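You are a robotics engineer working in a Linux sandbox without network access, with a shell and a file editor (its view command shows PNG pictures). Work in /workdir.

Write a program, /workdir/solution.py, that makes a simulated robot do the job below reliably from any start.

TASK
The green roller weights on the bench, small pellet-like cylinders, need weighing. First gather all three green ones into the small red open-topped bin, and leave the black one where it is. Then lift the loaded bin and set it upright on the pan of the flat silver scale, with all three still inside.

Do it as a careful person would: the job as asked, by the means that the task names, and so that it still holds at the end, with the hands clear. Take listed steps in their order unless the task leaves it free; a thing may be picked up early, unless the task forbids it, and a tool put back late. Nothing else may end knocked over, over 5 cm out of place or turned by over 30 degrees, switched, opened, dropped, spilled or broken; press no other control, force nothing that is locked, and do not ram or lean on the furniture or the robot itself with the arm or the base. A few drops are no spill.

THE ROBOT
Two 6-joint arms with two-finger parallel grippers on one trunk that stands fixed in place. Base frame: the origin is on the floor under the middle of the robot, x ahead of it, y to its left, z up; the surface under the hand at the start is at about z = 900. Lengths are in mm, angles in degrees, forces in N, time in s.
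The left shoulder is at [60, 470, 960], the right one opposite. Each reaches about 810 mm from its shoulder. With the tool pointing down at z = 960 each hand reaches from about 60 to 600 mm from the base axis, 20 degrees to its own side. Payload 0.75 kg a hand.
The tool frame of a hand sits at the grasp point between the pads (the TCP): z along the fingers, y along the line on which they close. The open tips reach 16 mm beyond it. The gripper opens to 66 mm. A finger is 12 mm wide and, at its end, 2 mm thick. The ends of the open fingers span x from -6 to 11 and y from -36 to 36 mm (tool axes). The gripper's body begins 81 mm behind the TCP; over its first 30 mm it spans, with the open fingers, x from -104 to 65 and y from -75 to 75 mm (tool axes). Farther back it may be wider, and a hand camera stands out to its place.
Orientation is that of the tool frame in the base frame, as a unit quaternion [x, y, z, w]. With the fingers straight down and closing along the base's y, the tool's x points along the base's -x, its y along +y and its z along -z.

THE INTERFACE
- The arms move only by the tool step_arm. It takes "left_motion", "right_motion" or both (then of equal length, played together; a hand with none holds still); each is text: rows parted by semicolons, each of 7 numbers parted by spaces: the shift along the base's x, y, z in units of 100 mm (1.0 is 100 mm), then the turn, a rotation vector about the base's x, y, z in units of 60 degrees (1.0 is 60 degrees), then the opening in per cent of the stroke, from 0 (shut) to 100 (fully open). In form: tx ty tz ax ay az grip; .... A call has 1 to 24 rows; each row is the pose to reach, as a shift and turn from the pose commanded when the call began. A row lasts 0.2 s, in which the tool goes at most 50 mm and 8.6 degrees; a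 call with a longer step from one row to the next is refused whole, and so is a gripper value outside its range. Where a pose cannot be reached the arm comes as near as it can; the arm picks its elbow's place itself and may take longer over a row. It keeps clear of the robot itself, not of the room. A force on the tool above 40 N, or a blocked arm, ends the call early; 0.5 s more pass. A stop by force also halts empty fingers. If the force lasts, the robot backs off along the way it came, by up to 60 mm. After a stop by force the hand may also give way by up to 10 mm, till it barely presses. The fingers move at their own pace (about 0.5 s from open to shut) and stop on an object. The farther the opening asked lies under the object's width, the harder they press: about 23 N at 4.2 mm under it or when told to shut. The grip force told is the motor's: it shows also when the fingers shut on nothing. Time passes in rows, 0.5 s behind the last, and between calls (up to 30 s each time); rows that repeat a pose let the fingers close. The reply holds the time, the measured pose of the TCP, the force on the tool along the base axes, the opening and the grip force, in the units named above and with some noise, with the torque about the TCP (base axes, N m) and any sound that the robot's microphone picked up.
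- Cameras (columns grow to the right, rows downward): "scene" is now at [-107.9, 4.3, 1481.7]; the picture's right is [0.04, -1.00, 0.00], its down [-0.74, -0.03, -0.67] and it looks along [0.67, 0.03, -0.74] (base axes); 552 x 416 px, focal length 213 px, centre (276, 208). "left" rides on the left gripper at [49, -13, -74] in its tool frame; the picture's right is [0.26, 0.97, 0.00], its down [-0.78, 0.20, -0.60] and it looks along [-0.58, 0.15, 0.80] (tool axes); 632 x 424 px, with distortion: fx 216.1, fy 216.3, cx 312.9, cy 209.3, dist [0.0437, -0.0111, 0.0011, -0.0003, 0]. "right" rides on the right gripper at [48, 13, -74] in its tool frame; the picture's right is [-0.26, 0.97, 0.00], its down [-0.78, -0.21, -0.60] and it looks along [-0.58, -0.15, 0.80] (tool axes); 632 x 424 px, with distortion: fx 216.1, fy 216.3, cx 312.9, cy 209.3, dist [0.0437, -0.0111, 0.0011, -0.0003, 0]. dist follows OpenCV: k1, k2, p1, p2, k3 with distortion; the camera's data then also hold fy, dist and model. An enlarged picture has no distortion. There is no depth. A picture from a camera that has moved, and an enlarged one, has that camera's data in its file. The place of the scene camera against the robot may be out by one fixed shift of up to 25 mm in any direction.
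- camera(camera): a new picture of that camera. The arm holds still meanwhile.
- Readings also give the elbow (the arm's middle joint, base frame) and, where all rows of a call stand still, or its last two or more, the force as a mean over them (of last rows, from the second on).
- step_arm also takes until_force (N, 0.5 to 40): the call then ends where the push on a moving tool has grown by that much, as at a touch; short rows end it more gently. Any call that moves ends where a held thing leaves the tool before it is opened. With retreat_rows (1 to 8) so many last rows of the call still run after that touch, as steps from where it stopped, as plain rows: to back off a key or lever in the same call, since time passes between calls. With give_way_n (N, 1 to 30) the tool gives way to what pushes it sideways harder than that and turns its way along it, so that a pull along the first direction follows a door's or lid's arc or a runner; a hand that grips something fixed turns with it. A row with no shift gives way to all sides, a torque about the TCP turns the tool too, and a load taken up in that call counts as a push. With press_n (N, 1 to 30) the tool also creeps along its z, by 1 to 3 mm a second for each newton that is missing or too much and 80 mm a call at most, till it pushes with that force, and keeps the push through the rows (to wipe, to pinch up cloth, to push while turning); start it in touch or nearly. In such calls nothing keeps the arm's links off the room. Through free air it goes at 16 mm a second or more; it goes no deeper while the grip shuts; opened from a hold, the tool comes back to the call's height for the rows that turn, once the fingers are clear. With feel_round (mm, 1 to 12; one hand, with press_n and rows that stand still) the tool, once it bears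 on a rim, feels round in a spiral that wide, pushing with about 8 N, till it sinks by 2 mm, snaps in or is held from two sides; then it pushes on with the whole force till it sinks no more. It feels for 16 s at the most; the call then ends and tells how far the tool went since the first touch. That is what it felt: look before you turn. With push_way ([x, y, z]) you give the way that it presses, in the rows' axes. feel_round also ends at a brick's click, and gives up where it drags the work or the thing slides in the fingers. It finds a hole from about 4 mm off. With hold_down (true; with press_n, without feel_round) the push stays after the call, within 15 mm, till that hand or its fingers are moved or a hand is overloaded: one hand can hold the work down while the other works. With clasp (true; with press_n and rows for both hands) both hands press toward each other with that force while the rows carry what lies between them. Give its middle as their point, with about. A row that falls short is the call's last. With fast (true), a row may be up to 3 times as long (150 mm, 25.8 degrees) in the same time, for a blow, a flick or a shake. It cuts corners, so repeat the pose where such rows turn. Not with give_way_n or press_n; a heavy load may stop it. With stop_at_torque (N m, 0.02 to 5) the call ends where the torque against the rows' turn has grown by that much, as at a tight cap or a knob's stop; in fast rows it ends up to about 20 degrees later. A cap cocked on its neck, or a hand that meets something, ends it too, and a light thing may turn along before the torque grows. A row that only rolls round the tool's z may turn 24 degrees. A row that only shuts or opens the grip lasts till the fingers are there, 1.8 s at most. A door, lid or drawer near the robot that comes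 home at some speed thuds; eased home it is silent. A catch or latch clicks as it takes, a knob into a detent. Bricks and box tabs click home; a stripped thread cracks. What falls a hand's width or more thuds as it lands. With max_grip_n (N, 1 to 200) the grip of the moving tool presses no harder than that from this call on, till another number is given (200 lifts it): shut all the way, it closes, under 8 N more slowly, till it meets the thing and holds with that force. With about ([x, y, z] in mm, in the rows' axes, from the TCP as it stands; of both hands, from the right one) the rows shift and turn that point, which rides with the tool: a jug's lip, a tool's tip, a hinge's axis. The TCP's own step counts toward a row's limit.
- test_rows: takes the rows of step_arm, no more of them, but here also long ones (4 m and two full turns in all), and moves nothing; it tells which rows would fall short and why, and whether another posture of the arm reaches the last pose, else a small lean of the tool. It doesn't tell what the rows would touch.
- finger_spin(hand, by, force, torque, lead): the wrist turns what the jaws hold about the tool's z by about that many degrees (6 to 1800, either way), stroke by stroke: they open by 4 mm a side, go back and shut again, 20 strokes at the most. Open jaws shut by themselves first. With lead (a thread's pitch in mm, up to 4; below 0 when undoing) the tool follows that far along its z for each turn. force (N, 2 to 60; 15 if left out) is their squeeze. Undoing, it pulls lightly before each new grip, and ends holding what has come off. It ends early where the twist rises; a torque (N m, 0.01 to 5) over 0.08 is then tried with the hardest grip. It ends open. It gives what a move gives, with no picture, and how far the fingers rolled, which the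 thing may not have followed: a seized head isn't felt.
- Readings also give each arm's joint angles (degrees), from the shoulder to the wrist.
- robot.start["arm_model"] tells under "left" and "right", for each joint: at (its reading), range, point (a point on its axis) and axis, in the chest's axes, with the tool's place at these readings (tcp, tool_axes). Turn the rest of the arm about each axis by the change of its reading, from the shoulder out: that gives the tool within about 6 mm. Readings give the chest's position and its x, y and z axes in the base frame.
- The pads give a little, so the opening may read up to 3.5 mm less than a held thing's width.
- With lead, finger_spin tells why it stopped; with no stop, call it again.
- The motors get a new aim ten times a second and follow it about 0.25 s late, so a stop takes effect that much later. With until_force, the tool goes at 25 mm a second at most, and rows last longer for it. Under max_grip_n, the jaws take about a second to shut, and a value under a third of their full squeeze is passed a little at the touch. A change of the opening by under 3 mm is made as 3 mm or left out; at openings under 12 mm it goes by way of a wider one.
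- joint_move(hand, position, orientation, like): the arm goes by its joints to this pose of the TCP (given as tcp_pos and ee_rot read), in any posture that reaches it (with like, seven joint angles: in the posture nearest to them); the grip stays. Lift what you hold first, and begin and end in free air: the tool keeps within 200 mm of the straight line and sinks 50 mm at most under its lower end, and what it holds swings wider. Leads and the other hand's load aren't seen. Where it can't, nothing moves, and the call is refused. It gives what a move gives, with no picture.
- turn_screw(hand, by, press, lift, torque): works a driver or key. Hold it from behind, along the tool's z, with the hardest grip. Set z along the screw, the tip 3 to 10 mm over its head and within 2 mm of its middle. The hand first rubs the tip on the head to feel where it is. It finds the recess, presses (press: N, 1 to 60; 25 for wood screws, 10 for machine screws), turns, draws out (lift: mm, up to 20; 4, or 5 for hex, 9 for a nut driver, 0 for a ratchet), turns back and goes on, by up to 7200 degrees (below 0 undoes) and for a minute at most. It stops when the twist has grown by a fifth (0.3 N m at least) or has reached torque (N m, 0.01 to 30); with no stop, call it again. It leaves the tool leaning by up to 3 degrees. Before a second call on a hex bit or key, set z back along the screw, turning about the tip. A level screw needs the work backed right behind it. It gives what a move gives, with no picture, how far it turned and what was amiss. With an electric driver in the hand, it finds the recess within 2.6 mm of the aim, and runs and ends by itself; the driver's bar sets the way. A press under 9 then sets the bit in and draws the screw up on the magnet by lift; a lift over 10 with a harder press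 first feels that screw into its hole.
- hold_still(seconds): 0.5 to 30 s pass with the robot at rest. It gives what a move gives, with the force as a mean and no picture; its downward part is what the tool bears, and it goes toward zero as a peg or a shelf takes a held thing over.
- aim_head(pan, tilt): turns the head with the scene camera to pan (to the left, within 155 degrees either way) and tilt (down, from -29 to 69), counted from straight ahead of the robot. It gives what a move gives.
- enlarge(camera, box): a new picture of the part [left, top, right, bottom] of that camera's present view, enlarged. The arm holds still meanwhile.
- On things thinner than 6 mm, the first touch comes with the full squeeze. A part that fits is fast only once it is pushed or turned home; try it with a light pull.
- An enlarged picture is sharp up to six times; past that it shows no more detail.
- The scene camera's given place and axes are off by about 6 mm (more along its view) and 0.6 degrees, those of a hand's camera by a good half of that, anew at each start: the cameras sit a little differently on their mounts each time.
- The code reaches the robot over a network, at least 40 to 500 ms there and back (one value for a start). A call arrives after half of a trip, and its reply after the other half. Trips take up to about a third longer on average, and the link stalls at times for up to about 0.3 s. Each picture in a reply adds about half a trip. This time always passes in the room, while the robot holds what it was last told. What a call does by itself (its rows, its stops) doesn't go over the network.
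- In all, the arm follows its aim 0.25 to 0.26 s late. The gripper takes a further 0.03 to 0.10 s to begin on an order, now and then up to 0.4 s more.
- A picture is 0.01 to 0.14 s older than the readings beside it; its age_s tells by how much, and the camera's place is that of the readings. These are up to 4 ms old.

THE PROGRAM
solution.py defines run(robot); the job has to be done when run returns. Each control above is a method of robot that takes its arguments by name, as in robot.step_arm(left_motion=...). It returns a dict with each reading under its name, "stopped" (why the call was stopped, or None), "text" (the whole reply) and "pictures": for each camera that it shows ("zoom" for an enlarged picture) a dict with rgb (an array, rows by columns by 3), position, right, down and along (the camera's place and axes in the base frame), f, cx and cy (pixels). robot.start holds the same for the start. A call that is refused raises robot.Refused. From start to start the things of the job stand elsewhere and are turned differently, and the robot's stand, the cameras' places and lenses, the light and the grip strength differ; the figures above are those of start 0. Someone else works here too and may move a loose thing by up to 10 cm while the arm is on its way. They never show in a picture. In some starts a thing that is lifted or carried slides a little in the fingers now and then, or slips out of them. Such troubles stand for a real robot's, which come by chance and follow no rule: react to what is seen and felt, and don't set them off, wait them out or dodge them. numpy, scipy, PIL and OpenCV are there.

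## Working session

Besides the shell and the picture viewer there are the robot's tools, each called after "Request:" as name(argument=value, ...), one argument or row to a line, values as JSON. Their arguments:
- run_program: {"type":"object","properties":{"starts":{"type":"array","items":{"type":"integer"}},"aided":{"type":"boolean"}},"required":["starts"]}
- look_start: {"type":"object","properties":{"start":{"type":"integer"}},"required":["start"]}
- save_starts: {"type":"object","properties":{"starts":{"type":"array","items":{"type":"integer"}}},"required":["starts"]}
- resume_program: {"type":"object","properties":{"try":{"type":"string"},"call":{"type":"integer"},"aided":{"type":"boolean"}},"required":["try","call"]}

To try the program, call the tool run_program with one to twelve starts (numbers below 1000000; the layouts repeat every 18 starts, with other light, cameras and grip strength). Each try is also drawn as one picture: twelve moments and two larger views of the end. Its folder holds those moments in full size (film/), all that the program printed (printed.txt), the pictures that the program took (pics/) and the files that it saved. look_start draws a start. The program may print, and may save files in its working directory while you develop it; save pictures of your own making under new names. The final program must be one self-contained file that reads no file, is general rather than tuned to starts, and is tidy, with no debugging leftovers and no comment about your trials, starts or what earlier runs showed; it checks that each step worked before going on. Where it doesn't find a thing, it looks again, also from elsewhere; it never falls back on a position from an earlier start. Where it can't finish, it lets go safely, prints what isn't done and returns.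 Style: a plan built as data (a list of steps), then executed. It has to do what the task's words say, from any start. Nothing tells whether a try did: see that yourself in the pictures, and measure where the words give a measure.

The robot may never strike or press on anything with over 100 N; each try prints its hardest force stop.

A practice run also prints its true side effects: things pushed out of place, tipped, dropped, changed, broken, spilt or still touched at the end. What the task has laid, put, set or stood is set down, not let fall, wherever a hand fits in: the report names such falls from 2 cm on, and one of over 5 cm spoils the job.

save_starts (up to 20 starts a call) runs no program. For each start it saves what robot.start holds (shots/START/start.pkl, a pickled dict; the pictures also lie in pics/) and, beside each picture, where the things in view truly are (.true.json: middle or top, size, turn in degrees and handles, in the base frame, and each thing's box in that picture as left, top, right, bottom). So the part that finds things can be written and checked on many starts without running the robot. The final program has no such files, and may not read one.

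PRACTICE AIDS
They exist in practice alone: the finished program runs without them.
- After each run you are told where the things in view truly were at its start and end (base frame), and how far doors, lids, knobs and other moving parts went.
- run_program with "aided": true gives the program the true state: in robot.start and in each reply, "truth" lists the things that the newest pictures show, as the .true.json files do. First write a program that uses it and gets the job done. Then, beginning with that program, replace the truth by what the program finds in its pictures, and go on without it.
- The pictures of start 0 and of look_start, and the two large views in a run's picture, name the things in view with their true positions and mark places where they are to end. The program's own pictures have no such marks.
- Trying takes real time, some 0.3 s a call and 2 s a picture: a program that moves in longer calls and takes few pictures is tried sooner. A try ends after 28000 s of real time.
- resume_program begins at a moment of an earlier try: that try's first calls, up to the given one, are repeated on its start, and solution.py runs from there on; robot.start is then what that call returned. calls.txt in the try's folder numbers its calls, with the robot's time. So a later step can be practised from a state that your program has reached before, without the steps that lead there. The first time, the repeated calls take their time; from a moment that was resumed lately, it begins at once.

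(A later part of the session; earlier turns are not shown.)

```bash
cd /workdir && cat src/d_robot.py src/e_plan.py
```

```text
# ---------------------------------------------------------------- the robot

BODY_BLOCKS = [(-24, 24, 78, -74), (16, 68, 30, -66), (-106, -10, 26, -80)]  # tool frame: x from, x to, half y, front z
ROW_SHIFT, ROW_TURN, ROW_LEAD, ROWS_PER_CALL = 30.0, 6.0, 1.2, 24
SHOULDER_PLAY, ELBOW_PLAY = 0.0042, 0.6  # degrees by which a rising joint lags; the shoulder's per mm of reach
TRAVEL_HEIGHT = 105.0  # of the grasp point over the bench
MOST_TWIST = 115.0  # of the hand against the way its arm points
MOST_PRESS = 5.0  # by which a sinking hand that lags is sent lower at a time
STRETCHED_ELBOW = 50.0  # with less bend than this, joint friction alone can read as a blow


class Link:
    """The robot's controls, with the latest readings at hand."""

    def __init__(self, robot):
        self.robot, self.readings = robot, dict(robot.start)

    def call(self, control, **arguments):
        try:
            reply = getattr(self.robot, control)(**arguments)
        except self.robot.Refused as refusal:
            raise Setback(f"{control} was refused: {refusal}") from refusal
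        self.readings.update(reply)
        return reply


class Linkage:
    """An arm's kinematics: waist, shoulder and elbow (both rising as they grow) and a wrist of three joints."""

    def __init__(self, model, chest):
        shoulder, elbow, wrist = (np.array(model["point"][i], float) for i in (1, 3, 5))
        self.shoulder = shoulder + chest
        self.upper, self.fore, self.hand = np.linalg.norm([elbow - shoulder, wrist - elbow, model["tcp"] - wrist], axis=1)

    def to_wrist(self, places, axes):
        return places - self.hand * axes[..., 2] - self.shoulder

    def pose_at(self, joints):
        upper = yawed(joints[0]) @ turn([0, -joints[1], 0])
        fore = upper @ turn([0, -joints[2], 0])
        axes = fore @ Rotation.from_euler("XYX", joints[3:], degrees=True).as_matrix() @ turn([0, 90, 0])
        return Pose(self.shoulder + self.upper * upper[:, 0] + self.fore * fore[:, 0] + self.hand * axes[:, 2], axes)

    def joints_at(self, pose):
        way = self.to_wrist(pose.place, pose.axes)
        stretch = min(np.linalg.norm(way), self.upper + self.fore - 2)
        at_shoulder, at_wrist = (np.degrees(np.arccos((a * a + stretch ** 2 - b * b) / (2 * a * stretch)))
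                                 for a, b in ((self.upper, self.fore), (self.fore, self.upper)))
        slope = heading([np.hypot(*way[:2]), way[2]])
        fore = yawed(heading(way)) @ turn([0, at_wrist - slope, 0])
        wrist = Rotation.from_matrix(fore.T @ pose.axes @ turn([0, -90, 0])).as_euler("XYX", degrees=True)
        return np.r_[heading(way), slope + at_shoulder, -at_shoulder - at_wrist, wrist]


class Arm:
    """One arm. Its joints' true zeros and its camera's true seat are learnt from pictures."""

    def __init__(self, link, side):
        self.link, self.side = link, side
        start = link.robot.start
        self.linkage = Linkage(start["arm_model"][side], start["chest position"])
        self.shoulder = self.linkage.shoulder
        self.reach = self.linkage.upper + self.linkage.fore - 18
        self.read = self._read_pose()
        self.given_seat = self.read.inverse() @ camera_of(start["pictures"][side])
        self.seat, self.seat_known = self.given_seat, False
        self.offsets = np.zeros(6)  # true joint angles less the read ones
        self.lead = np.zeros(6)  # how far the joints' aims run ahead to overcome friction
        self.shunned = []  # tool poses in which a step failed; another way in is preferred
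        self.opening = STROKE
        self.load = None
        self.parked = False

    def _read_pose(self):
        readings = self.link.readings
        return Pose(np.array(readings[f"{self.side}_tcp_pos"], float),
                    Rotation.from_quat(readings[f"{self.side}_ee_rot"]).as_matrix())

    @property
    def width(self):
        return float(self.link.readings[f"{self.side}_grip_width"])

    @property
    def has_roller(self):
        return 12 < self.width < 27

    @property
    def has_wall(self):
        return 0.8 < self.width < 6

    @property
    def joints(self):
        return self.linkage.joints_at(self.read)

    @property
    def pose(self):
        return self.linkage.pose_at(self.joints + self.offsets)

    def bearing(self, place):
        return heading(place - self.shoulder)

    def stretch(self, pose):
        return np.linalg.norm(self.linkage.to_wrist(pose.place, pose.axes))

    def strain(self, places, axes):
        """How awkward these tool poses are, by stretch, twist and earlier failure; infinite out of reach."""
        way = self.linkage.to_wrist(places, axes)
        stretch = np.linalg.norm(way, axis=-1)
        twist = abs(wrapped(np.degrees(np.arctan2(-axes[..., 0, 1], axes[..., 1, 1]) - np.arctan2(way[..., 1], way[..., 0]))))
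        cost = 0.06 * np.maximum(stretch - self.reach + 30, 0) + 0.015 * twist
        for pose in self.shunned:
            unlike = (apart(pose.to_own(places), 0) / 25) ** 2 + 3 * np.sum((axes - pose.axes) ** 2, axis=(-2, -1))
            cost = cost + 2.5 * np.exp(-unlike)
        return np.where((stretch <= self.reach) & (twist <= MOST_TWIST), cost, np.inf)

    def within_reach(self, pose):
        """The pose, with the fingers swung outward as far as it takes to reach it."""
        sideways = yawed(self.bearing(pose.place))[:, 1]
        for swing in range(0, 40, 2):
            swung = Pose(pose.place, turn(-swing * sideways) @ pose.axes)
            if self.stretch(swung) <= self.reach:
                break
        return swung

    def _send(self, aims, base):
        """Play these poses as rows; returns why the call was stopped, if it was."""
        grip = 100 * self.opening / STROKE
        rows = [[*(aim.place - base.place) / 100, *turn_vector(aim.axes @ base.axes.T) / 60, grip] for aim in aims]
        text = ";".join(" ".join(f"{value:.4f}" for value in row) for row in rows)
        reply = self.link.call("step_arm", **{f"{self.side}_motion": text})
        self.read = self._read_pose()
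        if reply.get("stopped"):
            self.lead = np.zeros(6)
        return reply.get("stopped")

    def _angles(self, pose):
        """Yaw, bank and pitch, wrapped so that going between two poses never winds the wrist through its stop."""
        yaw, bank, pitch = Rotation.from_matrix(pose.axes).as_euler("ZXY", degrees=True)
        bearing = self.bearing(pose.place)
        return np.array([bearing + wrapped(yaw - bearing), bank, pitch % 360])

    def between(self, start, goal, share):
        first, last = self._angles(start), self._angles(goal)
        return Pose(start.place + share * (goal.place - start.place),
                    Rotation.from_euler("ZXY", first + share * (last - first), degrees=True).as_matrix())

    def turning(self, start, goal):
        return abs(self._angles(goal) - self._angles(start)).sum()

    def _path(self, goal, pace):
        """Poses from here to the goal, a row apart, easing in and out and resting at the end."""
        start = self.pose
        count = int(1.5 * max(np.linalg.norm(goal.place - start.place) / pace, self.turning(start, goal) / ROW_TURN)) + 2
        shares = np.minimum(np.arange(count + 2) / count, 1)
        return [self.between(start, goal, share) for share in shares ** 2 * (3 - 2 * shares)]

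    def _leads(self, path, joints):
        """The lead for each row: friction keeps a rising shoulder or elbow behind its aim, a sinking one hardly."""
        leads, wanted = [self.lead], self.lead.copy()
        for row, pose in enumerate(path[1:]):
            for joint, play in ((1, SHOULDER_PLAY * apart(pose.place, self.shoulder)), (2, ELBOW_PLAY)):
                coming = joints[row:, joint] - joints[row, joint]
                coming = coming[abs(coming) > 0.15]
                if len(coming):
                    wanted[joint] = play * (coming[0] > 0)
            leads.append(leads[-1] + np.clip(wanted - leads[-1], -ROW_LEAD, ROW_LEAD))
        return np.array(leads)

    def _follow(self, path):
        joints = np.array([self.linkage.joints_at(pose) for pose in path])
        leads = self._leads(path, joints)
        aims = [self.linkage.pose_at(row) for row in joints - self.offsets + leads]
        for begin in range(0, len(aims) - 1, ROWS_PER_CALL):
            self.lead = leads[:begin + ROWS_PER_CALL + 1][-1]
            stopped = self._send(aims[begin + 1:begin + ROWS_PER_CALL + 1], aims[begin])
            if stopped:
                return stopped
        return None

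    def move(self, goal, pace=ROW_SHIFT):
        """Go in a straight line from where the hand is to the goal; after a stop at full stretch, go on more slowly."""
        self.parked = False
        for slowing in (1, 2, 3):
            stopped = self._follow(self._path(goal, pace / slowing))
            trace("    move", self.side[0], goal.place, self.pose.place - goal.place, turn_vector(self.pose.axes @ goal.axes.T), self.lead[1:3], self.joints[2], "STOP" if stopped else "")
            if not stopped:
                return
            if abs(self.joints[2]) > STRETCHED_ELBOW:
                break
        raise Setback(f"the {self.side} arm was stopped: {stopped}")

    def rise_by(self, height, pace=14.0):
        """Go straight up, the one way that is always free."""
        goal = self.within_reach(self.pose.shifted(height * UP))
        for _ in range(3):
            self.move(goal, pace)
            if self.pose.place[2] > goal.place[2] - 7:
                return

    def sink_to(self, goal, tolerance=2.0):
        """Go down to the goal, making up for what the joints lag, or until landed; returns how far above it the hand stays."""
        for attempt in range(4):
            before = self.pose.place[2]
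            step = np.clip(before - goal.place[2], 0, MOST_PRESS if attempt else np.inf)
            self.move(Pose(np.r_[goal.place[:2], before - step], goal.axes), 10.0)
            above = self.pose.place[2] - goal.place[2]
            if attempt and above > tolerance and before - self.pose.place[2] < 0.3 * step:
                self._send([self.read.shifted(step * UP)], self.read)
                break
            if max(above, apart(self.pose.place, goal.place)) < tolerance:
                break
        return above

    def travel(self, goal):
        self.move(self.within_reach(goal))
        if np.linalg.norm(self.pose.place - goal.place) > 40:
            raise Setback(f"the {self.side} hand did not get where it was sent")

    def set_fingers(self, opening):
        self.opening = opening
        if all(self._send([self.read] * 2, self.read) for _ in range(2)):
            raise Setback(f"the {self.side} fingers were stopped")

    def park(self, level):
        """Wait high up in front of the own shoulder, out of the scene camera's view of the work."""
        if not self.parked and self.load is None:
            self.opening = STROKE
            place = np.array([self.shoulder[0] + 220, 0.8 * self.shoulder[1], level + 240])
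            self.travel(Pose(place, tool_axes(self.bearing(place), 0)))
            self.parked = True

    def look(self):
        """A picture of the hand's camera, with the fingers and a held roller masked out."""
        picture = self.link.call("camera", camera=self.side)["pictures"][self.side]
        self.read = camera_of(picture) @ self.given_seat.inverse()
        view = View(picture, self.pose @ self.seat)
        if not self.seat_known and self.width > 40:
            shown = fit_fingertips(view, self.pose, self.width)
            if shown is not None:
                self.seat, self.seat_known = shown.inverse() @ view.camera, True
                view.camera = self.pose @ self.seat
        view.hide(finger_shape(self.width, 80), self.pose, 4 if self.seat_known else 16)
        if self.load is not None and self.load.shape is ROLLER:
            view.hide(ROLLER, self.pose @ self.load.hold, 10)
        return view

    def shape(self):
        """Generous convex parts round the forearm and the hand, in the tool frame."""
        corners = np.array(list(itertools.product((-1, 1), repeat=3)), float)
        elbow, wrist = self.pose.to_own(self.link.readings[f"{self.side}_elbow"]), -self.linkage.hand * UP
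        blocks = [np.array(list(itertools.product((x0, x1), (-half, half), (z, z - 60))), float)
                  for x0, x1, half, z in BODY_BLOCKS]
        links = [np.r_[a + 40 * corners, wrist + 40 * corners] for a in (elbow, -110 * UP)]
        return finger_shape(self.width, 90) + blocks + links


def levelled(pose, z=None):
    return Pose(np.r_[pose.place[:2], pose.place[2] if z is None else z], yawed(heading(pose.axes[:, 0])))


def calibrate(arms, sightings, level):
    """Learn the joints' true zeros from (arm, read joints, pose in the tool frame) of one level thing; returns its pose."""
    last = sightings[-1][0].pose @ sightings[-1][2]

    def unpack(values):
        offsets = dict(zip(arms, values[4:].reshape(-1, 6) * [1.2, 0.8, 1.2, 3, 2.5, 3]))
        return offsets, levelled(last, level).nudged(np.r_[values[:3] * [50, 50, 3], 0, 0, 20 * values[3]])

    def misfit(values):
        offsets, thing = unpack(values)
        seen = [arm.linkage.pose_at(joints + offsets[arm]) @ own for arm, joints, own in sightings]
        gaps = np.ravel([np.r_[(s.place - thing.place) / 1.5, turn_vector(s.axes @ thing.axes.T)] for s in seen])
        return np.r_[np.sign(gaps) * np.sqrt(4 * np.log1p(gaps ** 2 / 4)), values]
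    offsets, thing = unpack(least_squares(misfit, np.zeros(4 + 6 * len(arms)), max_nfev=30).x)
    for arm in arms:
        arm.offsets = offsets[arm]
    return thing


class Head:
    """The scene camera. `shift` is what it takes to bring its pictures into line with the hands."""

    def __init__(self, link):
        self.link, self.shift, self.pan, self.wide = link, np.zeros(3), None, None

    def aim(self, pan):
        if pan != self.pan:
            self.link.call("aim_head", pan=pan, tilt=45)
            picture = self.link.call("camera", camera="scene")["pictures"]["scene"]
            self.pan, self.wide = pan, View(picture, camera_of(picture))

    def zoom(self, spot, half_width):
        """An enlarged picture that reaches this far to each side of a spot."""
        height, width = self.wide.size
        spot = spot - self.shift
        half = min(half_width * self.wide.focal[0] / self.wide.camera.to_own(spot)[2], width / 2) * np.array([1, height / width])
        middle = np.clip(self.wide.project(spot), half, [width, height] - half)
        box = [int(round(value)) for value in (*(middle - half), *(middle + half))]
        picture = self.link.call("enlarge", camera="scene", box=box)["pictures"]["zoom"]
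        return View(picture, camera_of(picture).shifted(self.shift))


# ---------------------------------------------------------------- the bench and what fits on it

MAP_CELL = 4.0
MAP_XS, MAP_YS = np.arange(180, 860, MAP_CELL), np.arange(-640, 640, MAP_CELL)
< truncated lines 309-356 >
...wn(spot)[:2]) < [BIN_HALF_WIDTH, BIN_HALF_DEPTH]))

    def bin_between(self, a, b):
        half = np.array([BIN_HALF_WIDTH, BIN_HALF_DEPTH, BIN_HEIGHT / 2])
        return bool(np.all(abs(self.bin.to_own(np.linspace(a, b, 20)) - half * UP) < half, axis=1).any())

    def floor_at(self, spot):
        if spot is None:
            return self.level
        if self.in_bin(spot):
            return self.bin.place[2] + BIN_WALL
        return self.scale.place[2] if is_over(self.scale, spot) else self.level

    def room_at(self, spots):
        cells = [(spots[..., 0] - MAP_XS[0]) / MAP_CELL, (spots[..., 1] - MAP_YS[0]) / MAP_CELL]
        return ndimage.map_coordinates(self.room, cells, order=1)

    def obstacles(self, near, radius):
        """Points on everything that stands within the radius of a spot."""
        rollers = self.loose + self.others + tuple(self.bin @ r for r in self.stowed)
        points = np.concatenate([self.bin.to_base(BIN_POINTS), self.scale.to_base(SCALE_POINTS)]
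                                + [r.to_base(ROLLER_POINTS) for r in rollers])
        return np.r_[points[apart(points, near) < radius], [near - 1000 * UP]]


def by_cost(option):
    return option[0]


def bin_points():
    """Points along the middle of the bin's walls: on the rim and at two lower heights."""
    x, y = BIN_HALF_WIDTH - BIN_WALL / 2, BIN_HALF_DEPTH - BIN_WALL / 2
    side = [(np.clip(a, -y, y), z) for a, z in BIN_SIDE if z > 0]
    rim = [(-x, a, z) for a, z in side] + [(x, a, z) for a, z in side[::-1]] + [(-x, *side[0])]
    rings = [[(-x, -y, z), (x, -y, z), (x, y, z), (-x, y, z), (-x, -y, z)] for z in (10, 24)]
    return np.concatenate([along_path(rim, 4)] + [along_path(ring, 7) for ring in rings])


BIN_POINTS = bin_points()
SCALE_POINTS = grid(np.linspace(-1, 1, 28) * SCALE_HALF_LENGTH, np.linspace(-1, 1, 22) * SCALE_HALF_WIDTH, 0)
ROLLER_POINTS = np.concatenate([circle(ROLLER_RADIUS, z, 12) for z in (-ROLLER_LENGTH / 2, 0, ROLLER_LENGTH / 2)])


def hand_gap(points, opening, held=None):
    """The least distance from points (tool frame, last but one axis) to the hand and its way in along its z."""
    x, y, z = np.moveaxis(points, -1, 0)
    behind, outward = TIP_Z - z, abs(y) - opening / 2
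    flare = np.clip(behind, 0, FINGER_LENGTH)
    gap = np.maximum.reduce([-behind, x - face(FINGER_NEAR, flare), face(FINGER_FAR, flare) - x,
                             -outward, 0.92 * (outward - face(FINGER_OUTER, flare))])
    for x0, x1, half, front in BODY_BLOCKS:
        gap = np.minimum(gap, np.maximum.reduce([x0 - x, x - x1, abs(y) - half, z - front]))
    if held is not None:
        gap = np.minimum(gap, np.sqrt((x - held[0]) ** 2 + y ** 2 + np.maximum(z - held[2], 0) ** 2) - ROLLER_RADIUS - 0.5)
    return gap.min(axis=-1) - BIN_WALL / 2


def roller_grip(roller, axes):
    """The tool pose with these axes whose pads take the roller a little above its middle."""
    return Pose(roller.place + 2 * UP - axes @ PAD, axes)


def plan_pick(arm, layout, roller, liked_tilt=15):
    """(merit, tool axes, opening) of the best grip on a roller; the layout must not hold that roller."""
    bearing = arm.bearing(roller.place)
    if is_lying(roller):
        yaws = [heading(roller.axes[:, 2]) + quarter for quarter in (0, 90, 180, 270)]
    else:
        yaws = bearing + np.arange(-105, 106, 15)
    points = layout.obstacles(roller.place, 150)
    if is_over(layout.scale, roller.place):
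        points = points[abs(points[:, 2] - layout.scale.place[2]) > 0.01]
    best = (-np.inf, None, None)
    for yaw, tilt, opening in itertools.product(yaws, range(-20, 36, 5), (46.0, 37.0)):
        grip = roller_grip(roller, tool_axes(yaw, tilt))
        strain = max(arm.strain(pose.place, pose.axes) for pose in (grip, grip.backed_off(45)))
        if np.isfinite(strain):
            gap = hand_gap(grip.to_own(points), opening)
            unseen = layout.bin_between(roller.place, grip.backed_off(24).to_base(arm.seat.place))
            merit = (min(gap, 10) + min(gap - 3, 0) - strain - 2 * unseen - 0.06 * abs(tilt - liked_tilt)
                     - 0.25 * max(tilt - 25, -tilt, 0) - 0.15 * (46 - opening))
            if merit > best[0]:
                best = (merit, grip.axes, opening)
    return best


def settings(arm, hold, spots, yaws, points):
    """For spots on a floor: the merit and tool pose of the best way to set the held roller down on each."""
    merits = np.full(len(spots), -np.inf)
    places, turns = np.zeros((len(spots), 3)), np.zeros((len(spots), 3, 3))
    for yaw, tilt in itertools.product(yaws, range(-10, 41, 5)):
        axes = tool_axes(yaw, tilt)
        lean = Pose(np.zeros(3), axes @ hold.axes).lean
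        askew = min(lean, 90 - lean)
        if askew > 22:
            continue
        height = ROLLER_LENGTH / 2 * np.cos(np.radians(lean)) + ROLLER_RADIUS * np.sin(np.radians(lean))
        tools = spots + height * UP - axes @ hold.place
        strain = np.maximum(arm.strain(tools, axes), arm.strain(tools - 45 * axes[:, 2], axes))
        reachable = np.flatnonzero(np.isfinite(strain))
        own = (points @ axes).astype(np.float32)[None] - (tools[reachable] @ axes).astype(np.float32)[:, None]
        merit = np.minimum(hand_gap(own, RELEASE_OPENING, hold.place), 8) - strain[reachable] - 0.08 * askew
        better = reachable[merit > merits[reachable]]
        merits[reachable] = np.maximum(merits[reachable], merit)
        places[better], turns[better] = tools[better], axes
    return merits, [Pose(place, axes) for place, axes in zip(places, turns)]


def plan_slot(arm, layout, hold):
    """(merit, tool pose) for setting the held roller into the bin so that room stays for those to come."""
    spots = layout.bin.to_base(grid(np.arange(-32, 33, 4), np.arange(-34, 35, 4), BIN_WALL))
    bearing, square = arm.bearing(layout.bin.place), heading(layout.bin.axes[:, 0])
    yaws = [yaw for yaw in square + np.arange(0, 360, 15) if abs(wrapped(yaw - bearing)) < 100]
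    points = np.concatenate([layout.bin.to_base(BIN_POINTS)] + [(layout.bin @ r).to_base(ROLLER_POINTS) for r in layout.stowed])
    merits, tools = settings(arm, hold, spots, yaws, points)
    for height in SHORT_OF_FLOOR:
        raised, raised_tools = settings(arm, hold, spots + height * UP, yaws, points)
        raised = np.minimum(raised, 2) - 0.1 * height
        tools = [b if better else a for a, b, better in zip(tools, raised_tools, raised > merits)]
        merits = np.maximum(merits, raised)
    order = np.argsort(-merits)[:170]
    spaced = apart(spots[order, None], spots[None, order]) >= 2 * ROLLER_RADIUS + 5
    sets = np.arange(len(order))[:, None]
    for _ in range(ROLLERS_WANTED - len(layout.stowed) - 1):
        rows, added = np.nonzero(spaced[sets].all(axis=1) & (np.arange(len(order)) > sets[:, -1:]))
        if len(rows):
            sets = np.c_[sets[rows], added]
    values = merits[order[sets]]
    worth = values.min(axis=1) + 0.2 * values.mean(axis=1)
    chosen = order[sets[worth.argmax()]]
    first = max(chosen, key=lambda i: apart(spots[i], arm.shoulder))
    if not np.isfinite(merits[first]):
        first = order[0]
    return merits[first], tools[first]


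def hold_with(axes):
    """A standing roller's pose in the tool frame when it is gripped with these tool axes."""
    roller = Pose(np.zeros(3))
    return roller_grip(roller, axes).inverse() @ roller


def plan_setting(arm, layout, spot, hold):
    """(merit, tool pose) for setting the held roller down on a spot of the bench."""
    yaws = arm.bearing(spot) + np.arange(-80, 81, 20)
    merits, tools = settings(arm, hold, spot[None], yaws, layout.obstacles(spot, 150))
    return merits[0], tools[0]


def open_spot(giver, taker, layout, near, hold):
    """A spot on open bench where the giver can leave a roller and the taker can pick it up, or None."""
    spots = grid(MAP_XS[::3], MAP_YS[::3], layout.level)
    room = np.minimum.reduce([layout.room_at(spots), apart(spots, layout.bin.place) - 65]
                             + [apart(spots, r.place) - ROLLER_RADIUS for r in layout.loose])
    far = np.maximum(apart(spots, giver.shoulder) - 20, apart(spots, taker.shoulder))
    cost = np.where(room > 30, np.maximum(far, 570) + 0.1 * apart(spots, near) - 1.5 * np.minimum(room, 70), np.inf)
    best = (0.0, None)
    for i in np.argsort(cost)[:60:3]:
        if np.isfinite(cost[i]):
            merit = min(plan_setting(giver, layout, spots[i], hold)[0], plan_pick(taker, layout, standing(spots[i]))[0])
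            if merit > best[0] + 0.5:
                best = (merit, spots[i])
    return best[1]


def wall_gap(points):
    """The least distance from points in the tool frame to fingers that come in and shut on the wall between them."""
    x, y, z = points.T
    swept = np.where(abs(y) > BIN_WALL, np.maximum(abs(y), WALL_OPENING / 2), 0)
    return hand_gap(np.c_[x, swept, z], WALL_OPENING)


def wall_grips(layout):
    """Tool poses in the bin's frame that pinch one of its three high walls as far down as there is room, and their costs."""
    x, y = BIN_HALF_WIDTH - BIN_WALL / 2, BIN_HALF_DEPTH - BIN_WALL / 2
    points = layout.bin.to_own(layout.obstacles(layout.bin.place, 190))
    grips, costs = [], []
    for (middle, along), way, offset, tilt in itertools.product(
            (((0, y), 0), ((-x, 4), 90), ((x, 4), 90)), (0, 180), (-14, 0, 14), range(0, 46, 5)):
        axes, options = tool_axes(along + way, tilt), []
        for depth in WALL_DEPTHS:
            grip = Pose(np.r_[middle, BIN_HEIGHT - depth] + yawed(along + way)[:, 0] * offset - axes @ TIP, axes)
            gap = wall_gap(grip.to_own(points))
            options.append((0.1 * (WALL_DEPTHS[0] - depth) + 0.6 * max(4 - gap, 0) if gap > 0 else np.inf, grip))
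        cost, grip = min(options, key=by_cost)
        grips.append(grip)
        costs.append(cost + 0.04 * tilt + 0.1 * max(tilt - 30, 0) + 0.06 * abs(offset))
    return grips, np.array(costs)


def grip_strains(arm, bins, grips):
    """The arm's strain for each bin pose (rows) and grip (columns), both standing and lifted."""
    bin_places, bin_axes = np.array([b.place for b in bins]), np.array([b.axes for b in bins])
    axes = bin_axes[:, None] @ np.array([g.axes for g in grips])[None]
    places = bin_places[:, None] + np.einsum("bij,gj->bgi", bin_axes, np.array([g.place for g in grips]))
    return np.maximum(arm.strain(places, axes), arm.strain(places + BIN_LIFT * UP, axes))


def pan_poses(layout):
    """Bin poses on the middle of the pan, and the cost of each for not being square with the scale."""
    yaws = np.arange(0, 360, 10)
    return [layout.pan @ Pose(np.zeros(3), yawed(yaw)) for yaw in yaws], 0.06 * abs(wrapped(yaws, 90))


def open_poses(layout):
    """Bin poses on open bench."""
    spots = grid(MAP_XS[::3], MAP_YS[::3], layout.level)
    for roller in layout.loose:
        spots = spots[apart(spots, roller.place) > 105]
    spots = spots[(layout.room_at(spots) > BIN_HALF_WIDTH + 14) & (apart(spots, layout.bin.place) < 260)]
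    footprint = BIN_POINTS[BIN_POINTS[:, 2] == 10]
    poses = []
    for yaw in range(0, 360, 15):
        clear = layout.room_at(spots[:, None] + footprint @ yawed(yaw).T).min(axis=1, initial=np.inf) > 16
        poses += [Pose(spot, yawed(yaw)) for spot in spots[clear]]
    return poses


def turning_costs(start, goals):
    return np.array([0.008 * abs(wrapped(heading(goal.axes[:, 0]) - heading(start.axes[:, 0]))) for goal in goals])


def carry_costs(arm, start, goals, grips, own_costs):
    """The cost of carrying the bin from its start to each goal (rows) with each grip (columns)."""
    strains = grip_strains(arm, [start], grips) + grip_strains(arm, goals, grips)
    return strains + own_costs + turning_costs(start, goals)[:, None]


def plan_grip(arm, layout, goal):
    """(cost, grip) of the arm's best way to take the bin to the goal, or to the pan if that is None."""
    grips, own_costs = wall_grips(layout)
    goals, goal_costs = pan_poses(layout) if goal is None else ([goal], np.zeros(1))
    costs = (carry_costs(arm, layout.bin, goals, grips, own_costs) + goal_costs[:, None]).min(axis=0)
    return costs.min(), grips[costs.argmin()]


def plan_carries(arms, layout):
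    """(arm, goal) of each carry that brings the bin onto the pan (goal None): one, or a relay of two."""
    options = [(plan_grip(arm, layout, None)[0], [(arm, None)]) for arm in arms]
    stops = open_poses(layout) if not any(np.isfinite(cost) for cost, _ in options) else []
    for giver, taker in itertools.permutations(arms) if stops else ():
        (grips, own_costs), (pans, pan_costs) = wall_grips(layout), pan_poses(layout)
        on_pan = (grip_strains(taker, pans, grips) + pan_costs[:, None]).min(axis=0)
        first = carry_costs(giver, layout.bin, stops, grips, own_costs).min(axis=1)
        second = (grip_strains(taker, stops, grips) + own_costs + on_pan).min(axis=1)
        totals = first + 2 * second
        options.append((totals.min(), [(giver, stops[totals.argmin()]), (taker, None)]))
    cost, carries = min(options, key=by_cost)
    return carries if np.isfinite(cost) else []


def plan_fetch(arms, layout):
    """(arm, goal) of a carry that brings a far bin well within reach; none if there is no such carry."""
    (grips, own_costs), stops = wall_grips(layout), open_poses(layout)
    best = (np.inf, [])
    for arm in arms if stops else ():
        far = np.maximum(apart([stop.place for stop in stops], arm.shoulder), 560)
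        costs = carry_costs(arm, layout.bin, stops, grips, own_costs).min(axis=1) + 0.1 * far
        costs[far > apart(layout.bin.place, arm.shoulder) - 30] = np.inf
        if costs.min() < best[0]:
            best = (costs.min(), [(arm, stops[costs.argmin()])])
    return best[1]


def plan_pan_pose(arm, layout):
    """The pose on the pan to which the arm best brings the bin that it holds."""
    pans, pan_costs = pan_poses(layout)
    grip = arm.load.tool_at(Pose(np.zeros(3)))
    costs = grip_strains(arm, pans, [grip])[:, 0] + pan_costs + turning_costs(arm.load.origin, pans)
    return pans[costs.argmin()] if np.isfinite(costs.min()) else None


def viewpoint(arm, spot, level, twist=0.0, least_tilt=0):
    """A tool pose from which the hand's camera sees a spot clear of the fingers, as steeply as reach allows; or None."""
    for distance, tilt in itertools.product((135, 190, 250), range(least_tilt, 51, 5)):
        axes = tool_axes(arm.bearing(spot) + twist, tilt)
        pose = Pose(spot - axes @ [12, 0, distance], axes)
        pose = pose.backed_off(max(0.0, level + TRAVEL_HEIGHT + 15 - pose.place[2]) / np.cos(np.radians(tilt)))
        if np.isfinite(arm.strain(pose.place, axes)):
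            return pose
    return None


def standoff(arm, pose, level):
    """The pose drawn back along its fingers up to travel height."""
    return arm.within_reach(pose.backed_off(max(0.0, level + TRAVEL_HEIGHT - pose.place[2]) / -pose.axes[2, 2]))
```

```bash
cd /workdir && cat src/f_job.py
```

```text
# ---------------------------------------------------------------- looking

PAN_TOLERANCE = 12.0
BENCH_FRONT = 28.0  # the bench's front face, which looks like so much more of its top


def on_bench(spot):
    return MAP_XS[0] < spot[0] < 760 and abs(spot[1]) < MAP_YS[-1]


def by_match(found):
    return found[1]


def merged(known, more, least_gap=17.0):
    """The known rollers, and those of the others that are not among them."""
    for roller in more:
        if all(apart(roller.place, other.place) > least_gap for other in known):
            known += (roller,)
    return known


def free_room(tiles, layout):
    """For each cell of the map, the distance to the bench's edge or to any thing but the bin and the green rollers."""
    cells = grid(MAP_XS, MAP_YS, layout.level)
    free = np.all(abs(layout.bin.to_own(cells)[:, :2]) < [BIN_HALF_WIDTH + 6, BIN_HALF_DEPTH + 6], axis=1)
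    for roller in layout.loose:
        free |= apart(cells, roller.place) < 30
    free = free.reshape(len(MAP_XS), -1)
    for tile in tiles:
        free |= top_view(tile, tile.bench, MAP_XS, MAP_YS, layout.level)
    free = blobs(ndimage.binary_opening(free, iterations=2), 0)[0]
    free &= MAP_CELL * np.cumsum(free, axis=0) > BENCH_FRONT
    return MAP_CELL * ndimage.distance_transform_edt(np.pad(free, 1))[1:-1, 1:-1]


class Watch:
    """Keeps the layout up to date through the three cameras."""

    def __init__(self, head, arms):
        self.head, self.arms = head, arms
        self.level, self.layout, self.calibrated = NOMINAL_BENCH, None, False
        self.scale_shift = np.zeros(3)  # from where the scene camera shows the scale to where a hand finds it

    def clear_way(self, worker=None):
        for arm in self.arms:
            if arm is not worker:
                arm.park(self.level)

    def zoom(self, spot, half_width):
        view = self.head.zoom(spot, half_width)
        for arm in self.arms:
            view.hide(arm.shape(), arm.pose, 3)
        return view

    def scene_bin(self, spot, scale, height_doubt):
        """The bin's pose from an enlarged scene picture of where it is thought to be, or None."""
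        view = self.zoom(spot + 25 * UP, 110)
        pose, _ = search_bin(view, self.level, scale, on_bench, height_doubt)
        pose = pose and fit_bin(view, pose, [20, 20, 2 * height_doubt, 3, 3, 5], (8, 4, 3))
        trace("  scene bin", pose and pose.place, pose and [heading(pose.axes[:, 0]), pose.lean, bin_match(view, pose, scale)])
        return pose if pose and bin_match(view, pose, scale) > 0.6 else None

    def survey(self):
        """Map the bench with the scene camera, turning the head if the bin or the scale is not found."""
        self.clear_way()
        height_doubt = 2.0 if self.calibrated else 15.0
        for pan in (0, 30, -30):
            self.head.aim(pan)
            tiles = [self.zoom(np.array([480, y + 5 * pan, self.level]), 330) for y in (200, -200)]
            scale, match = max((search_scale(tile, self.level, MAP_XS, MAP_YS) for tile in tiles), key=by_match)
            trace("  scale", scale.place, [heading(scale.axes[:, 0]), match])
            rough, _ = max((search_bin(tile, self.level, scale, on_bench, height_doubt) for tile in tiles), key=by_match)
            bin_pose = rough and self.scene_bin(rough.place, scale, height_doubt)
            if bin_pose and match > 0.5:
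                self.layout = Layout(self.level, bin_pose, scale.shifted(self.scale_shift))
                return tiles
        raise Setback("the bin or the scale is not in sight")

    def map_bench(self):
        """Survey the bench, and note its loose rollers and its free room."""
        tiles, layout = self.survey(), self.layout
        if layout.bin.lean < 5:
            floor = layout.scale.place[2] if is_over(layout.scale, layout.bin.place) else layout.level
            layout = replace(layout, bin=levelled(layout.bin, floor))
        greens = sorted((found for tile in tiles for found in find_green_rollers(tile, layout.floor_at, on_bench)), key=by_match)
        trace("  greens", *[(r.place, round(float(m), 2), is_lying(r)) for r, m in greens])
        loose = merged((), (roller for roller, match in reversed(greens) if match > 0.3 and not layout.in_bin(roller.place)))
        others = merged(loose, (r for tile in tiles for r in find_other_rollers(tile, layout.level, on_bench)))[len(loose):]
        layout = replace(layout, loose=loose, others=others)
        self.layout = replace(layout, room=free_room(tiles, layout))

    def calibrate(self):
        """Bring both hands and the scene camera into line, by the bin that all of them see."""
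        self.survey()
        seen_from_head, scale = self.layout.bin, self.layout.scale
        self.layout = self.layout.shifted((self.level - seen_from_head.place[2]) * UP)
        sightings = []
        for arm in sorted(self.arms, key=lambda arm: apart(arm.shoulder, seen_from_head.place)):
            steepest = viewpoint(arm, self.layout.bin.place, self.level)
            for twist, tilt in ((0, 0), (45, 20), (-45, 20), (0, 40 if steepest and steepest.lean < 30 else 50)):
                if self.go_look(arm, self.layout.bin.place, twist, tilt) and self.find_bin(arm, arm.look()):
                    sightings.append((arm, arm.joints, arm.pose.inverse() @ self.layout.bin))
                    self.layout = replace(self.layout, bin=calibrate(self.arms, sightings, self.level))
        self.clear_way()
        again = self.scene_bin(seen_from_head.place, scale, 15.0)
        if again is None or apart(again.place, seen_from_head.place) > 10 or not sightings:
            raise Setback("the bin was moved")
        self.head.shift = self.layout.bin.place - (seen_from_head.place + again.place) / 2
        self.level, self.calibrated = self.layout.bin.place[2], True
        trace("calibrated", self.head.shift, self.layout.bin.place, heading(self.layout.bin.axes[:, 0]), *[a.offsets for a in self.arms])

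    def go_look(self, arm, spot, twist=0.0, least_tilt=0):
        """Take the hand to where it sees the spot; tells whether there is such a place."""
        pose = viewpoint(arm, spot, self.level, twist, least_tilt)
        if pose is not None:
            self.clear_way(arm)
            arm.travel(pose)
        return pose is not None

    def find_bin(self, arm, view):
        """Look for the bin in a hand's picture, at or near its known place; tells whether it is there."""
        known, scale = self.layout.bin, self.layout.scale
        freedom = [8, 8, 3, 1.2, 1.2, 5] if self.calibrated else [20, 20, 10, 4, 4, 5]
        pose = fit_bin(view, known, freedom, (32, 20, 10, 5, 3))
        if bin_match(view, pose, scale) < 0.88:
            found, _ = search_bin(view, self.level, scale, lambda spot: apart(spot, known.place) < 170, freedom[2])
            if found is not None:
                turned = wrapped(heading(found.axes[:, 0]) - heading(known.axes[:, 0]), 90)
                alike = fit_bin(view, Pose(found.place, yawed(turned) @ known.axes), freedom)
                pose = max(pose, alike, found, key=lambda p: bin_match(view, p, scale) - 0.04 * (p is found))
        match = bin_match(view, pose, scale)
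        trace("  hand bin", arm.side, arm.pose.place, pose.place, pose.place - known.place, turn_vector(pose.axes @ known.axes.T), match)
        if match > 0.7:
            self.layout = replace(self.layout, bin=levelled(pose) if self.calibrated and pose.lean < 5 else pose)
        return match > 0.7

    def sight_bin(self, arm, leeway):
        """Bring the bin's pose up to date through the hand's camera; it must be within the leeway of the known one."""
        known = self.layout.bin
        if not self.find_bin(arm, arm.look()):
            raise Setback("the hand's camera does not find the bin")
        change = known.inverse() @ self.layout.bin
        if apart(change.place, 0) > leeway or abs(heading(change.axes[:, 0])) > 20:
            raise Setback("the bin was moved")

    def sight_roller(self, arm, known, leeway):
        """Find a roller in the hand's picture, within the leeway of its known place, which stands if the bin hides it."""
        view = arm.look()
        drawn = view.draw(ROLLER, known)
        if np.sum(drawn & view.red) > 0.4 * drawn.sum() and self.layout.bin_between(known.place, view.camera.place):
            trace("  hand roller hidden")
            return known
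        layout = self.layout.shifted((known.place[2] - self.rest_height(known)) * UP)
        found = [r for r, match in find_green_rollers(view, layout.floor_at, lambda spot: apart(spot, known.place) < 60)
                 if match > 0.3]
        roller = min(found, key=lambda r: apart(r.place, known.place), default=None)
        if roller is None or apart(roller.place, known.place) > leeway:
            raise Setback("the roller is not where it was")
        roller = fit_roller(view, roller, [8, 8, 5])
        trace("  hand roller", arm.side, roller.place, roller.place - known.place, arm.pose.to_own(roller.place), is_lying(roller))
        return roller

    def rest_height(self, roller):
        return self.layout.floor_at(roller.place) + (ROLLER_RADIUS if is_lying(roller) else ROLLER_LENGTH / 2)

    def note_rollers(self, view):
        """Add the rollers that a hand's picture shows in the bin, and loose ones as far as some are missing."""
        layout = self.layout
        found = find_green_rollers(view, layout.floor_at, lambda spot: on_bench(spot) and apart(spot, view.camera.place) < 220)
        trace("  hand greens", *[(r.place, round(float(m), 2), is_lying(r), layout.in_bin(r.place)) for r, m in found])
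        inside = [layout.bin.inverse() @ r for r, match in found if layout.in_bin(r.place) and match > 0.2]
        outside = [r for r, match in found if not layout.in_bin(r.place) and match > 0.45]
        stowed = merged(layout.stowed, inside)
        loose = tuple(r for r in layout.loose if not layout.in_bin(r.place))
        loose = merged(loose, outside, 22.0)[:max(len(loose), ROLLERS_WANTED - len(stowed))]
        self.layout = replace(layout, stowed=stowed, loose=loose)

    def count(self, arm, wanted=0):
        """Look into the bin and note afresh what it holds; from other sides too, until so many rollers are seen."""
        self.layout, seen = replace(self.layout, stowed=()), False
        for twist in (0, 55, -55):
            aimed_at = self.layout.bin.place
            view = arm.look() if self.go_look(arm, aimed_at, twist) else None
            if view is not None and self.find_bin(arm, view):
                seen = True
                self.note_rollers(view)
                if len(self.layout.stowed) >= wanted and apart(self.layout.bin.place, aimed_at) < 30:
                    return
        if not seen:
            raise Setback("the hand's camera does not find the bin")

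    def take_stock(self):
        """Map the bench and look into the bin; where rollers are missing, look for them from elsewhere."""
        if not self.calibrated:
            self.calibrate()
        self.map_bench()
        if not self.scale_shift.any() and not is_over(self.layout.scale, self.layout.bin.place):
            self.gauge_scale()
        nearest, other = sorted(self.arms, key=lambda arm: apart(arm.shoulder, self.layout.bin.place))
        self.count(nearest, ROLLERS_WANTED - len(self.layout.loose))
        middle = self.layout.bin.place
        lookouts = [(nearest, middle + [70, 0, 0]), (other, middle), (other, middle + [70, 0, 0])]
        lookouts += [(self.arms[int(y < 0)], np.array([x, y, self.level]))
                     for y in (80, -80, 260, -260, 440, -440) for x in (400, 530)]
        for arm, spot in lookouts:
            if len(self.layout.stowed) + len(self.layout.loose) < ROLLERS_WANTED and self.go_look(arm, spot):
                view = arm.look()
                if apart(spot, middle) < 100:
                    self.find_bin(arm, view)
                self.note_rollers(view)

    def check_scale(self):
        """The scene camera must show the scale where it is known to be."""
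        known = self.layout.scale.shifted(-self.scale_shift)
        view = self.zoom(known.place, 260)
        scale = fit_scale(view, known)
        top = view.draw(SCALE, scale) & ~view.hidden & ~view.red
        trace("  scale again", scale.place - known.place, np.sum(top & view.bench) / (top.sum() + 1), int(top.sum()))
        if apart(scale.place, known.place) > 8 or np.sum(top & view.bench & ~view.glare) > 0.1 * top.sum() + 100:
            raise Setback("the scale was moved")

    def gauge_scale(self):
        """Measure the empty scale's place through the nearer hand's camera, from where that sees the far corners."""
        known = self.layout.scale
        arm = min(self.arms, key=lambda arm: apart(arm.shoulder, known.place))
        if self.go_look(arm, known.to_base([60, 0, 0])):
            scale = fit_scale(arm.look(), known, (32, 16, 8, 4, 3), 3.0)
            trace("  hand scale", scale.place, scale.place - known.place, turn_vector(scale.axes @ known.axes.T))
            self.clear_way()
            self.check_scale()
            self.scale_shift = (scale.place - known.place) * [1, 1, 0]
            self.layout = replace(self.layout, scale=known.shifted(self.scale_shift))


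# ---------------------------------------------------------------- handling

CARRY_LEG = 80.0
LEAST_PINCH = 9.0  # of the wall's height between the fingers, for setting out on a carry


class Hands:
    """The steps of the job. Each one checks its outcome and raises a Setback if it did not work."""

    def __init__(self, watch):
        self.watch = watch

    @property
    def layout(self):
        return self.watch.layout

    def withdraw(self, arm):
        arm.rise_by(50)
        arm.move(standoff(arm, arm.pose, self.watch.level))

    def pick(self, arm, roller, liked_tilt):
        """Take a roller from the bench."""
        watch = self.watch
        watch.clear_way(arm)
        watch.layout = around = self.layout.without(roller)
        merit, axes, arm.opening = plan_pick(arm, around, roller, liked_tilt)
        trace("  pick merit", merit)
        if axes is None:
            arm.opening = STROKE
            raise Setback("the roller is out of reach")
        arm.travel(standoff(arm, roller_grip(roller, axes), watch.level))
        known = roller
        for back, leeway in ((55, 25), (24, 12), (0, 8)):
            roller = watch.sight_roller(arm, roller, leeway)
            if is_lying(roller) != is_lying(known):
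                raise Setback("the roller does not stand as it did")
            arm.sink_to(roller_grip(roller, axes).backed_off(back), 2.0 if back < 30 else 6.0)
        roller = watch.sight_roller(arm, roller, 8)
        if np.linalg.norm(arm.pose.place - roller_grip(roller, axes).place) > 3:
            arm.sink_to(roller_grip(roller, axes))
        hold = arm.pose.inverse() @ roller
        hold = Pose(hold.place * [1, 0, 1], hold.axes)
        arm.set_fingers(0)
        arm.load = Load(ROLLER, roller, hold, hold)
        trace("  gripped", arm.width, hold.place)
        self.check_roller_held(arm)
        self.withdraw(arm)
        self.check_roller_held(arm)

    @staticmethod
    def check_roller_held(arm):
        if not arm.has_roller:
            raise Setback("the fingers do not hold the roller")

    def release(self, arm, opening):
        arm.set_fingers(opening)
        arm.load = None
        self.withdraw(arm)

    def leave(self, arm, spot):
        """Set the held roller down on a spot of the bench."""
        merit, tool = plan_setting(arm, self.layout, spot, arm.load.hold)
        if not np.isfinite(merit):
            raise Setback("the spot is out of reach")
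        arm.travel(standoff(arm, tool, self.watch.level))
        arm.sink_to(tool.backed_off(25), 4.0)
        self.check_roller_held(arm)
        if arm.sink_to(tool.shifted(-2 * UP)) > 10:
            raise Setback("the roller came to rest on something")
        self.release(arm, 46)

    def stow(self, arm):
        """Set the held roller down in the bin."""
        watch, hold = self.watch, arm.load.hold
        before = len(self.layout.stowed)
        merit, tool = plan_slot(arm, self.layout, hold)
        if not np.isfinite(merit):
            raise Setback("the bin is out of reach")
        slot = self.layout.bin.inverse() @ tool
        trace("  slot", merit, (slot @ hold).place, tool.lean, (tool @ hold).lean)
        arm.travel(standoff(arm, tool, watch.level))
        for back, leeway in ((66, 20), (30, 10)):
            self.check_roller_held(arm)
            watch.sight_bin(arm, leeway)
            arm.sink_to((self.layout.bin @ slot).backed_off(back), 1.5)
        if arm.sink_to((self.layout.bin @ slot).shifted(-UP), 1.5) > 10:
            raise Setback("the roller came to rest on something")
        self.release(arm, RELEASE_OPENING)
        watch.count(arm, before + 1)
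        if len(self.layout.stowed) <= before:
            raise Setback("the bin shows no more rollers than before")

    def lift_bin(self, arm, goal):
        """Pinch a wall of the bin, in a way that suits the carry to the goal, and lift it."""
        watch = self.watch
        cost, grip = plan_grip(arm, self.layout, goal)
        trace("  grip", cost, grip.to_base(TIP), grip.lean)
        if not np.isfinite(cost):
            raise Setback("the bin is out of reach")
        watch.clear_way(arm)
        arm.opening = WALL_OPENING
        arm.travel(standoff(arm, self.layout.bin @ grip, self.layout.bin.place[2] + 10))
        for back, leeway in ((50, 30), (0, 12)):
            watch.sight_bin(arm, leeway)
            above = arm.sink_to((self.layout.bin @ grip).backed_off(back))
        if above > 8:
            raise Setback("the fingers came to rest on something")
        origin = self.layout.bin
        hold = arm.pose.inverse() @ origin
        arm.set_fingers(0)
        trace("  gripped", arm.width)
        if not arm.has_wall:
            raise Setback("the fingers do not pinch the wall")
        arm.load = Load(BIN, origin, hold, hold)
        arm.rise_by(watch.level + BIN_LIFT - arm.load.lowest(arm.pose), 10.0)
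        self.check_bin_held(arm)
        if BIN_HEIGHT - arm.load.hold.to_own(TIP)[2] < LEAST_PINCH:
            raise Setback("the bin has slid down to the fingertips")

    def check_bin_held(self, arm):
        """Note how the bin hangs in the fingers now."""
        if not arm.has_wall:
            arm.load = None
            raise Setback("the bin has slipped out of the fingers")
        view = arm.look()
        pose = search_held_bin(view, arm.pose, arm.load.first_hold)
        trace("  held bin", pose.place, pose.place - (arm.pose @ arm.load.first_hold).place, pose.lean, BIN_HEIGHT - pose.to_own(arm.pose.to_base(TIP))[2], bin_match(view, pose, self.layout.scale))
        if bin_match(view, pose, self.layout.scale) < 0.65:
            raise Setback("the picture does not show how the bin is held")
        arm.load = replace(arm.load, hold=arm.pose.inverse() @ pose)

    def carry(self, arm, goal):
        """Take the held bin to above the goal: low over the bench, in short legs with a look after each."""
        height, end = self.watch.level + BIN_LIFT, arm.load.tool_at(goal)
        for legs in range(int((apart(arm.pose.place, end.place) + arm.turning(arm.pose, end)) / CARRY_LEG + 0.8), 0, -1):
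            if arm.load.lowest(arm.pose) < height - 8:
                arm.rise_by(height - arm.load.lowest(arm.pose), 10.0)
            pose = arm.between(arm.pose, arm.load.tool_at(goal), 1 / legs)
            arm.move(arm.within_reach(pose.shifted((height - arm.load.lowest(pose)) * UP)), 14.0)
            self.check_bin_held(arm)

    def set_bin_down(self, arm, goal):
        """Carry the held bin to the goal, or to the pan if that is None, lower it until it stands, and let go."""
        to_pan = goal is None
        goal = plan_pan_pose(arm, self.layout) if to_pan else goal
        if goal is None:
            raise Setback("the pan is out of reach")
        self.carry(arm, goal)
        if to_pan:
            self.watch.check_scale()
        arm.sink_to(arm.load.tool_at(goal).shifted(12 * UP), 3.0)
        self.check_bin_held(arm)
        if arm.sink_to(arm.load.tool_at(goal).shifted(-3 * UP)) > 12:
            raise Setback("the bin came to rest on something")
        before = len(self.layout.stowed)
        self.watch.layout = replace(self.layout, bin=goal)
        self.release(arm, WALL_OPENING)
        self.watch.count(arm, before)
        if len(self.layout.stowed) < before:
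            raise Setback("the bin shows fewer rollers than before")

    def put_back(self, arm):
        """Set the held roller down where it came from, or on open bench if that place is cramped."""
        self.withdraw(arm)
        origin, hold = np.r_[arm.load.origin.place[:2], self.watch.level], arm.load.hold
        spot = open_spot(arm, arm, self.layout, origin, hold) if plan_setting(arm, self.layout, origin, hold)[0] < 4 else None
        self.leave(arm, origin if spot is None else spot)

    def make_safe(self):
        """After a setback: set down what is held, and take the hands up."""
        for arm in (arm for arm in self.watch.arms if not arm.parked):
            arm.shunned.append(arm.pose)
            if arm.load is not None and arm.load.shape is BIN:
                self.check_bin_held(arm)
                self.set_bin_down(arm, arm.load.origin)
            elif arm.load is not None and arm.has_roller:
                self.put_back(arm)
            else:
                self.release(arm, max(arm.opening, WALL_OPENING))

    def let_go(self):
        """The last resort: lower what is held straight down until it rests, and open."""
        for arm in (arm for arm in self.watch.arms if arm.load is not None):
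            spot = arm.pose.to_base(arm.load.hold.place)
            floor = self.layout.scale.place[2] if is_over(self.layout.scale, spot) else self.watch.level
            arm.sink_to(arm.pose.shifted((floor - arm.load.lowest(arm.pose)) * UP))
            self.release(arm, RELEASE_OPENING)


# ---------------------------------------------------------------- the plan

MOST_ROUNDS = 8
MOST_EMPTY_PLANS = 2


@dataclass(frozen=True)
class Step:
    what: str
    action: object
    arguments: tuple = ()


def gathering_steps(hands, stower, helper, layout, tilt):
    """Each loose roller goes into the bin, by way of the helper's hand if the stowing hand cannot reach it."""
    steps = []
    for _ in layout.loose[:ROLLERS_WANTED - len(layout.stowed)]:
        picks = [(plan_pick(stower, layout.without(r), r, tilt)[0], r) for r in layout.loose]
        merit, roller = max(picks, key=lambda pick: pick[0])
        layout = layout.without(roller)
        if merit < 2:
            other_merit, axes, _ = plan_pick(helper, layout, roller)
            spot = open_spot(helper, stower, layout, roller.place, hold_with(axes)) if other_merit > merit else None
            if spot is not None:
                steps += [Step("pick up a far roller", hands.pick, (helper, roller, 15)),
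                          Step("leave it for the other hand", hands.leave, (helper, spot))]
                roller = standing(spot)
        steps += [Step("pick up a roller", hands.pick, (stower, roller, tilt)),
                  Step("set it into the bin", hands.stow, (stower,))]
    return steps


def carrying_steps(hands, carries):
    steps = []
    for arm, goal in carries:
        steps += [Step("lift the bin", hands.lift_bin, (arm, goal)),
                  Step("set it on the pan" if goal is None else "set it down nearer", hands.set_bin_down, (arm, goal))]
    return steps


def build_plan(hands, arms, layout):
    """The steps that lead from this layout toward the finished job, as far as the things that were found allow."""
    steps = []
    if len(layout.stowed) < ROLLERS_WANTED and layout.loose:
        slots = [(*plan_slot(arm, layout, hold_with(tool_axes(0, 20))), arm) for arm in arms]
        merit, slot, stower = max(slots, key=lambda entry: entry[0] - 0.01 * apart(entry[2].shoulder, layout.bin.place))
        trace("  first slot", merit)
        fetch = plan_fetch(arms, layout) if merit < -2 else []
        if fetch or not np.isfinite(merit):
            return carrying_steps(hands, fetch)
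        steps = gathering_steps(hands, stower, next(arm for arm in arms if arm is not stower), layout, slot.lean)
    if len(layout.stowed) + len(layout.loose) >= ROLLERS_WANTED:
        steps += carrying_steps(hands, plan_carries(arms, replace(layout, loose=())))
    return steps


def not_done(layout):
    """What is still to do, in words."""
    if layout is None:
        return ["the bin and the scale were not found"]
    left = []
    if len(layout.stowed) < ROLLERS_WANTED:
        left.append(f"only {len(layout.stowed)} of {ROLLERS_WANTED} green rollers are seen in the bin")
    if apart(layout.bin.place, layout.pan.place) > PAN_TOLERANCE or layout.bin.lean > 5:
        left.append("the bin does not stand on the pan")
    return left


def attempt(step):
    """Run a step; tells whether it worked."""
    trace(step.what)
    try:
        step.action(*step.arguments)
    except Setback as setback:
        print(f"{step.what}: {setback}")
        return False
    return True


def run(robot):
    link = Link(robot)
    arms = [Arm(link, side) for side in ("left", "right")]
    watch = Watch(Head(link), arms)
    hands = Hands(watch)
    take_stock = Step("take stock", watch.take_stock)
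    recovery = [Step("set down what is held", hands.make_safe)] * 3 + [Step("let go", hands.let_go)]
    empty_plans = 0
    for _ in range(MOST_ROUNDS):
        worked = attempt(take_stock)
        if worked:
            if not not_done(watch.layout) or empty_plans == MOST_EMPTY_PLANS:
                break
            plan = build_plan(hands, arms, watch.layout)
            empty_plans += not plan
            worked = all(attempt(step) for step in plan)
        if not worked and not any(attempt(step) for step in recovery):
            break
    attempt(Step("take the hands clear", watch.clear_way))
    left = not_done(watch.layout)
    print("Not done: " + "; ".join(left) if left else "Done: the bin stands on the pan with the three green rollers.")
```

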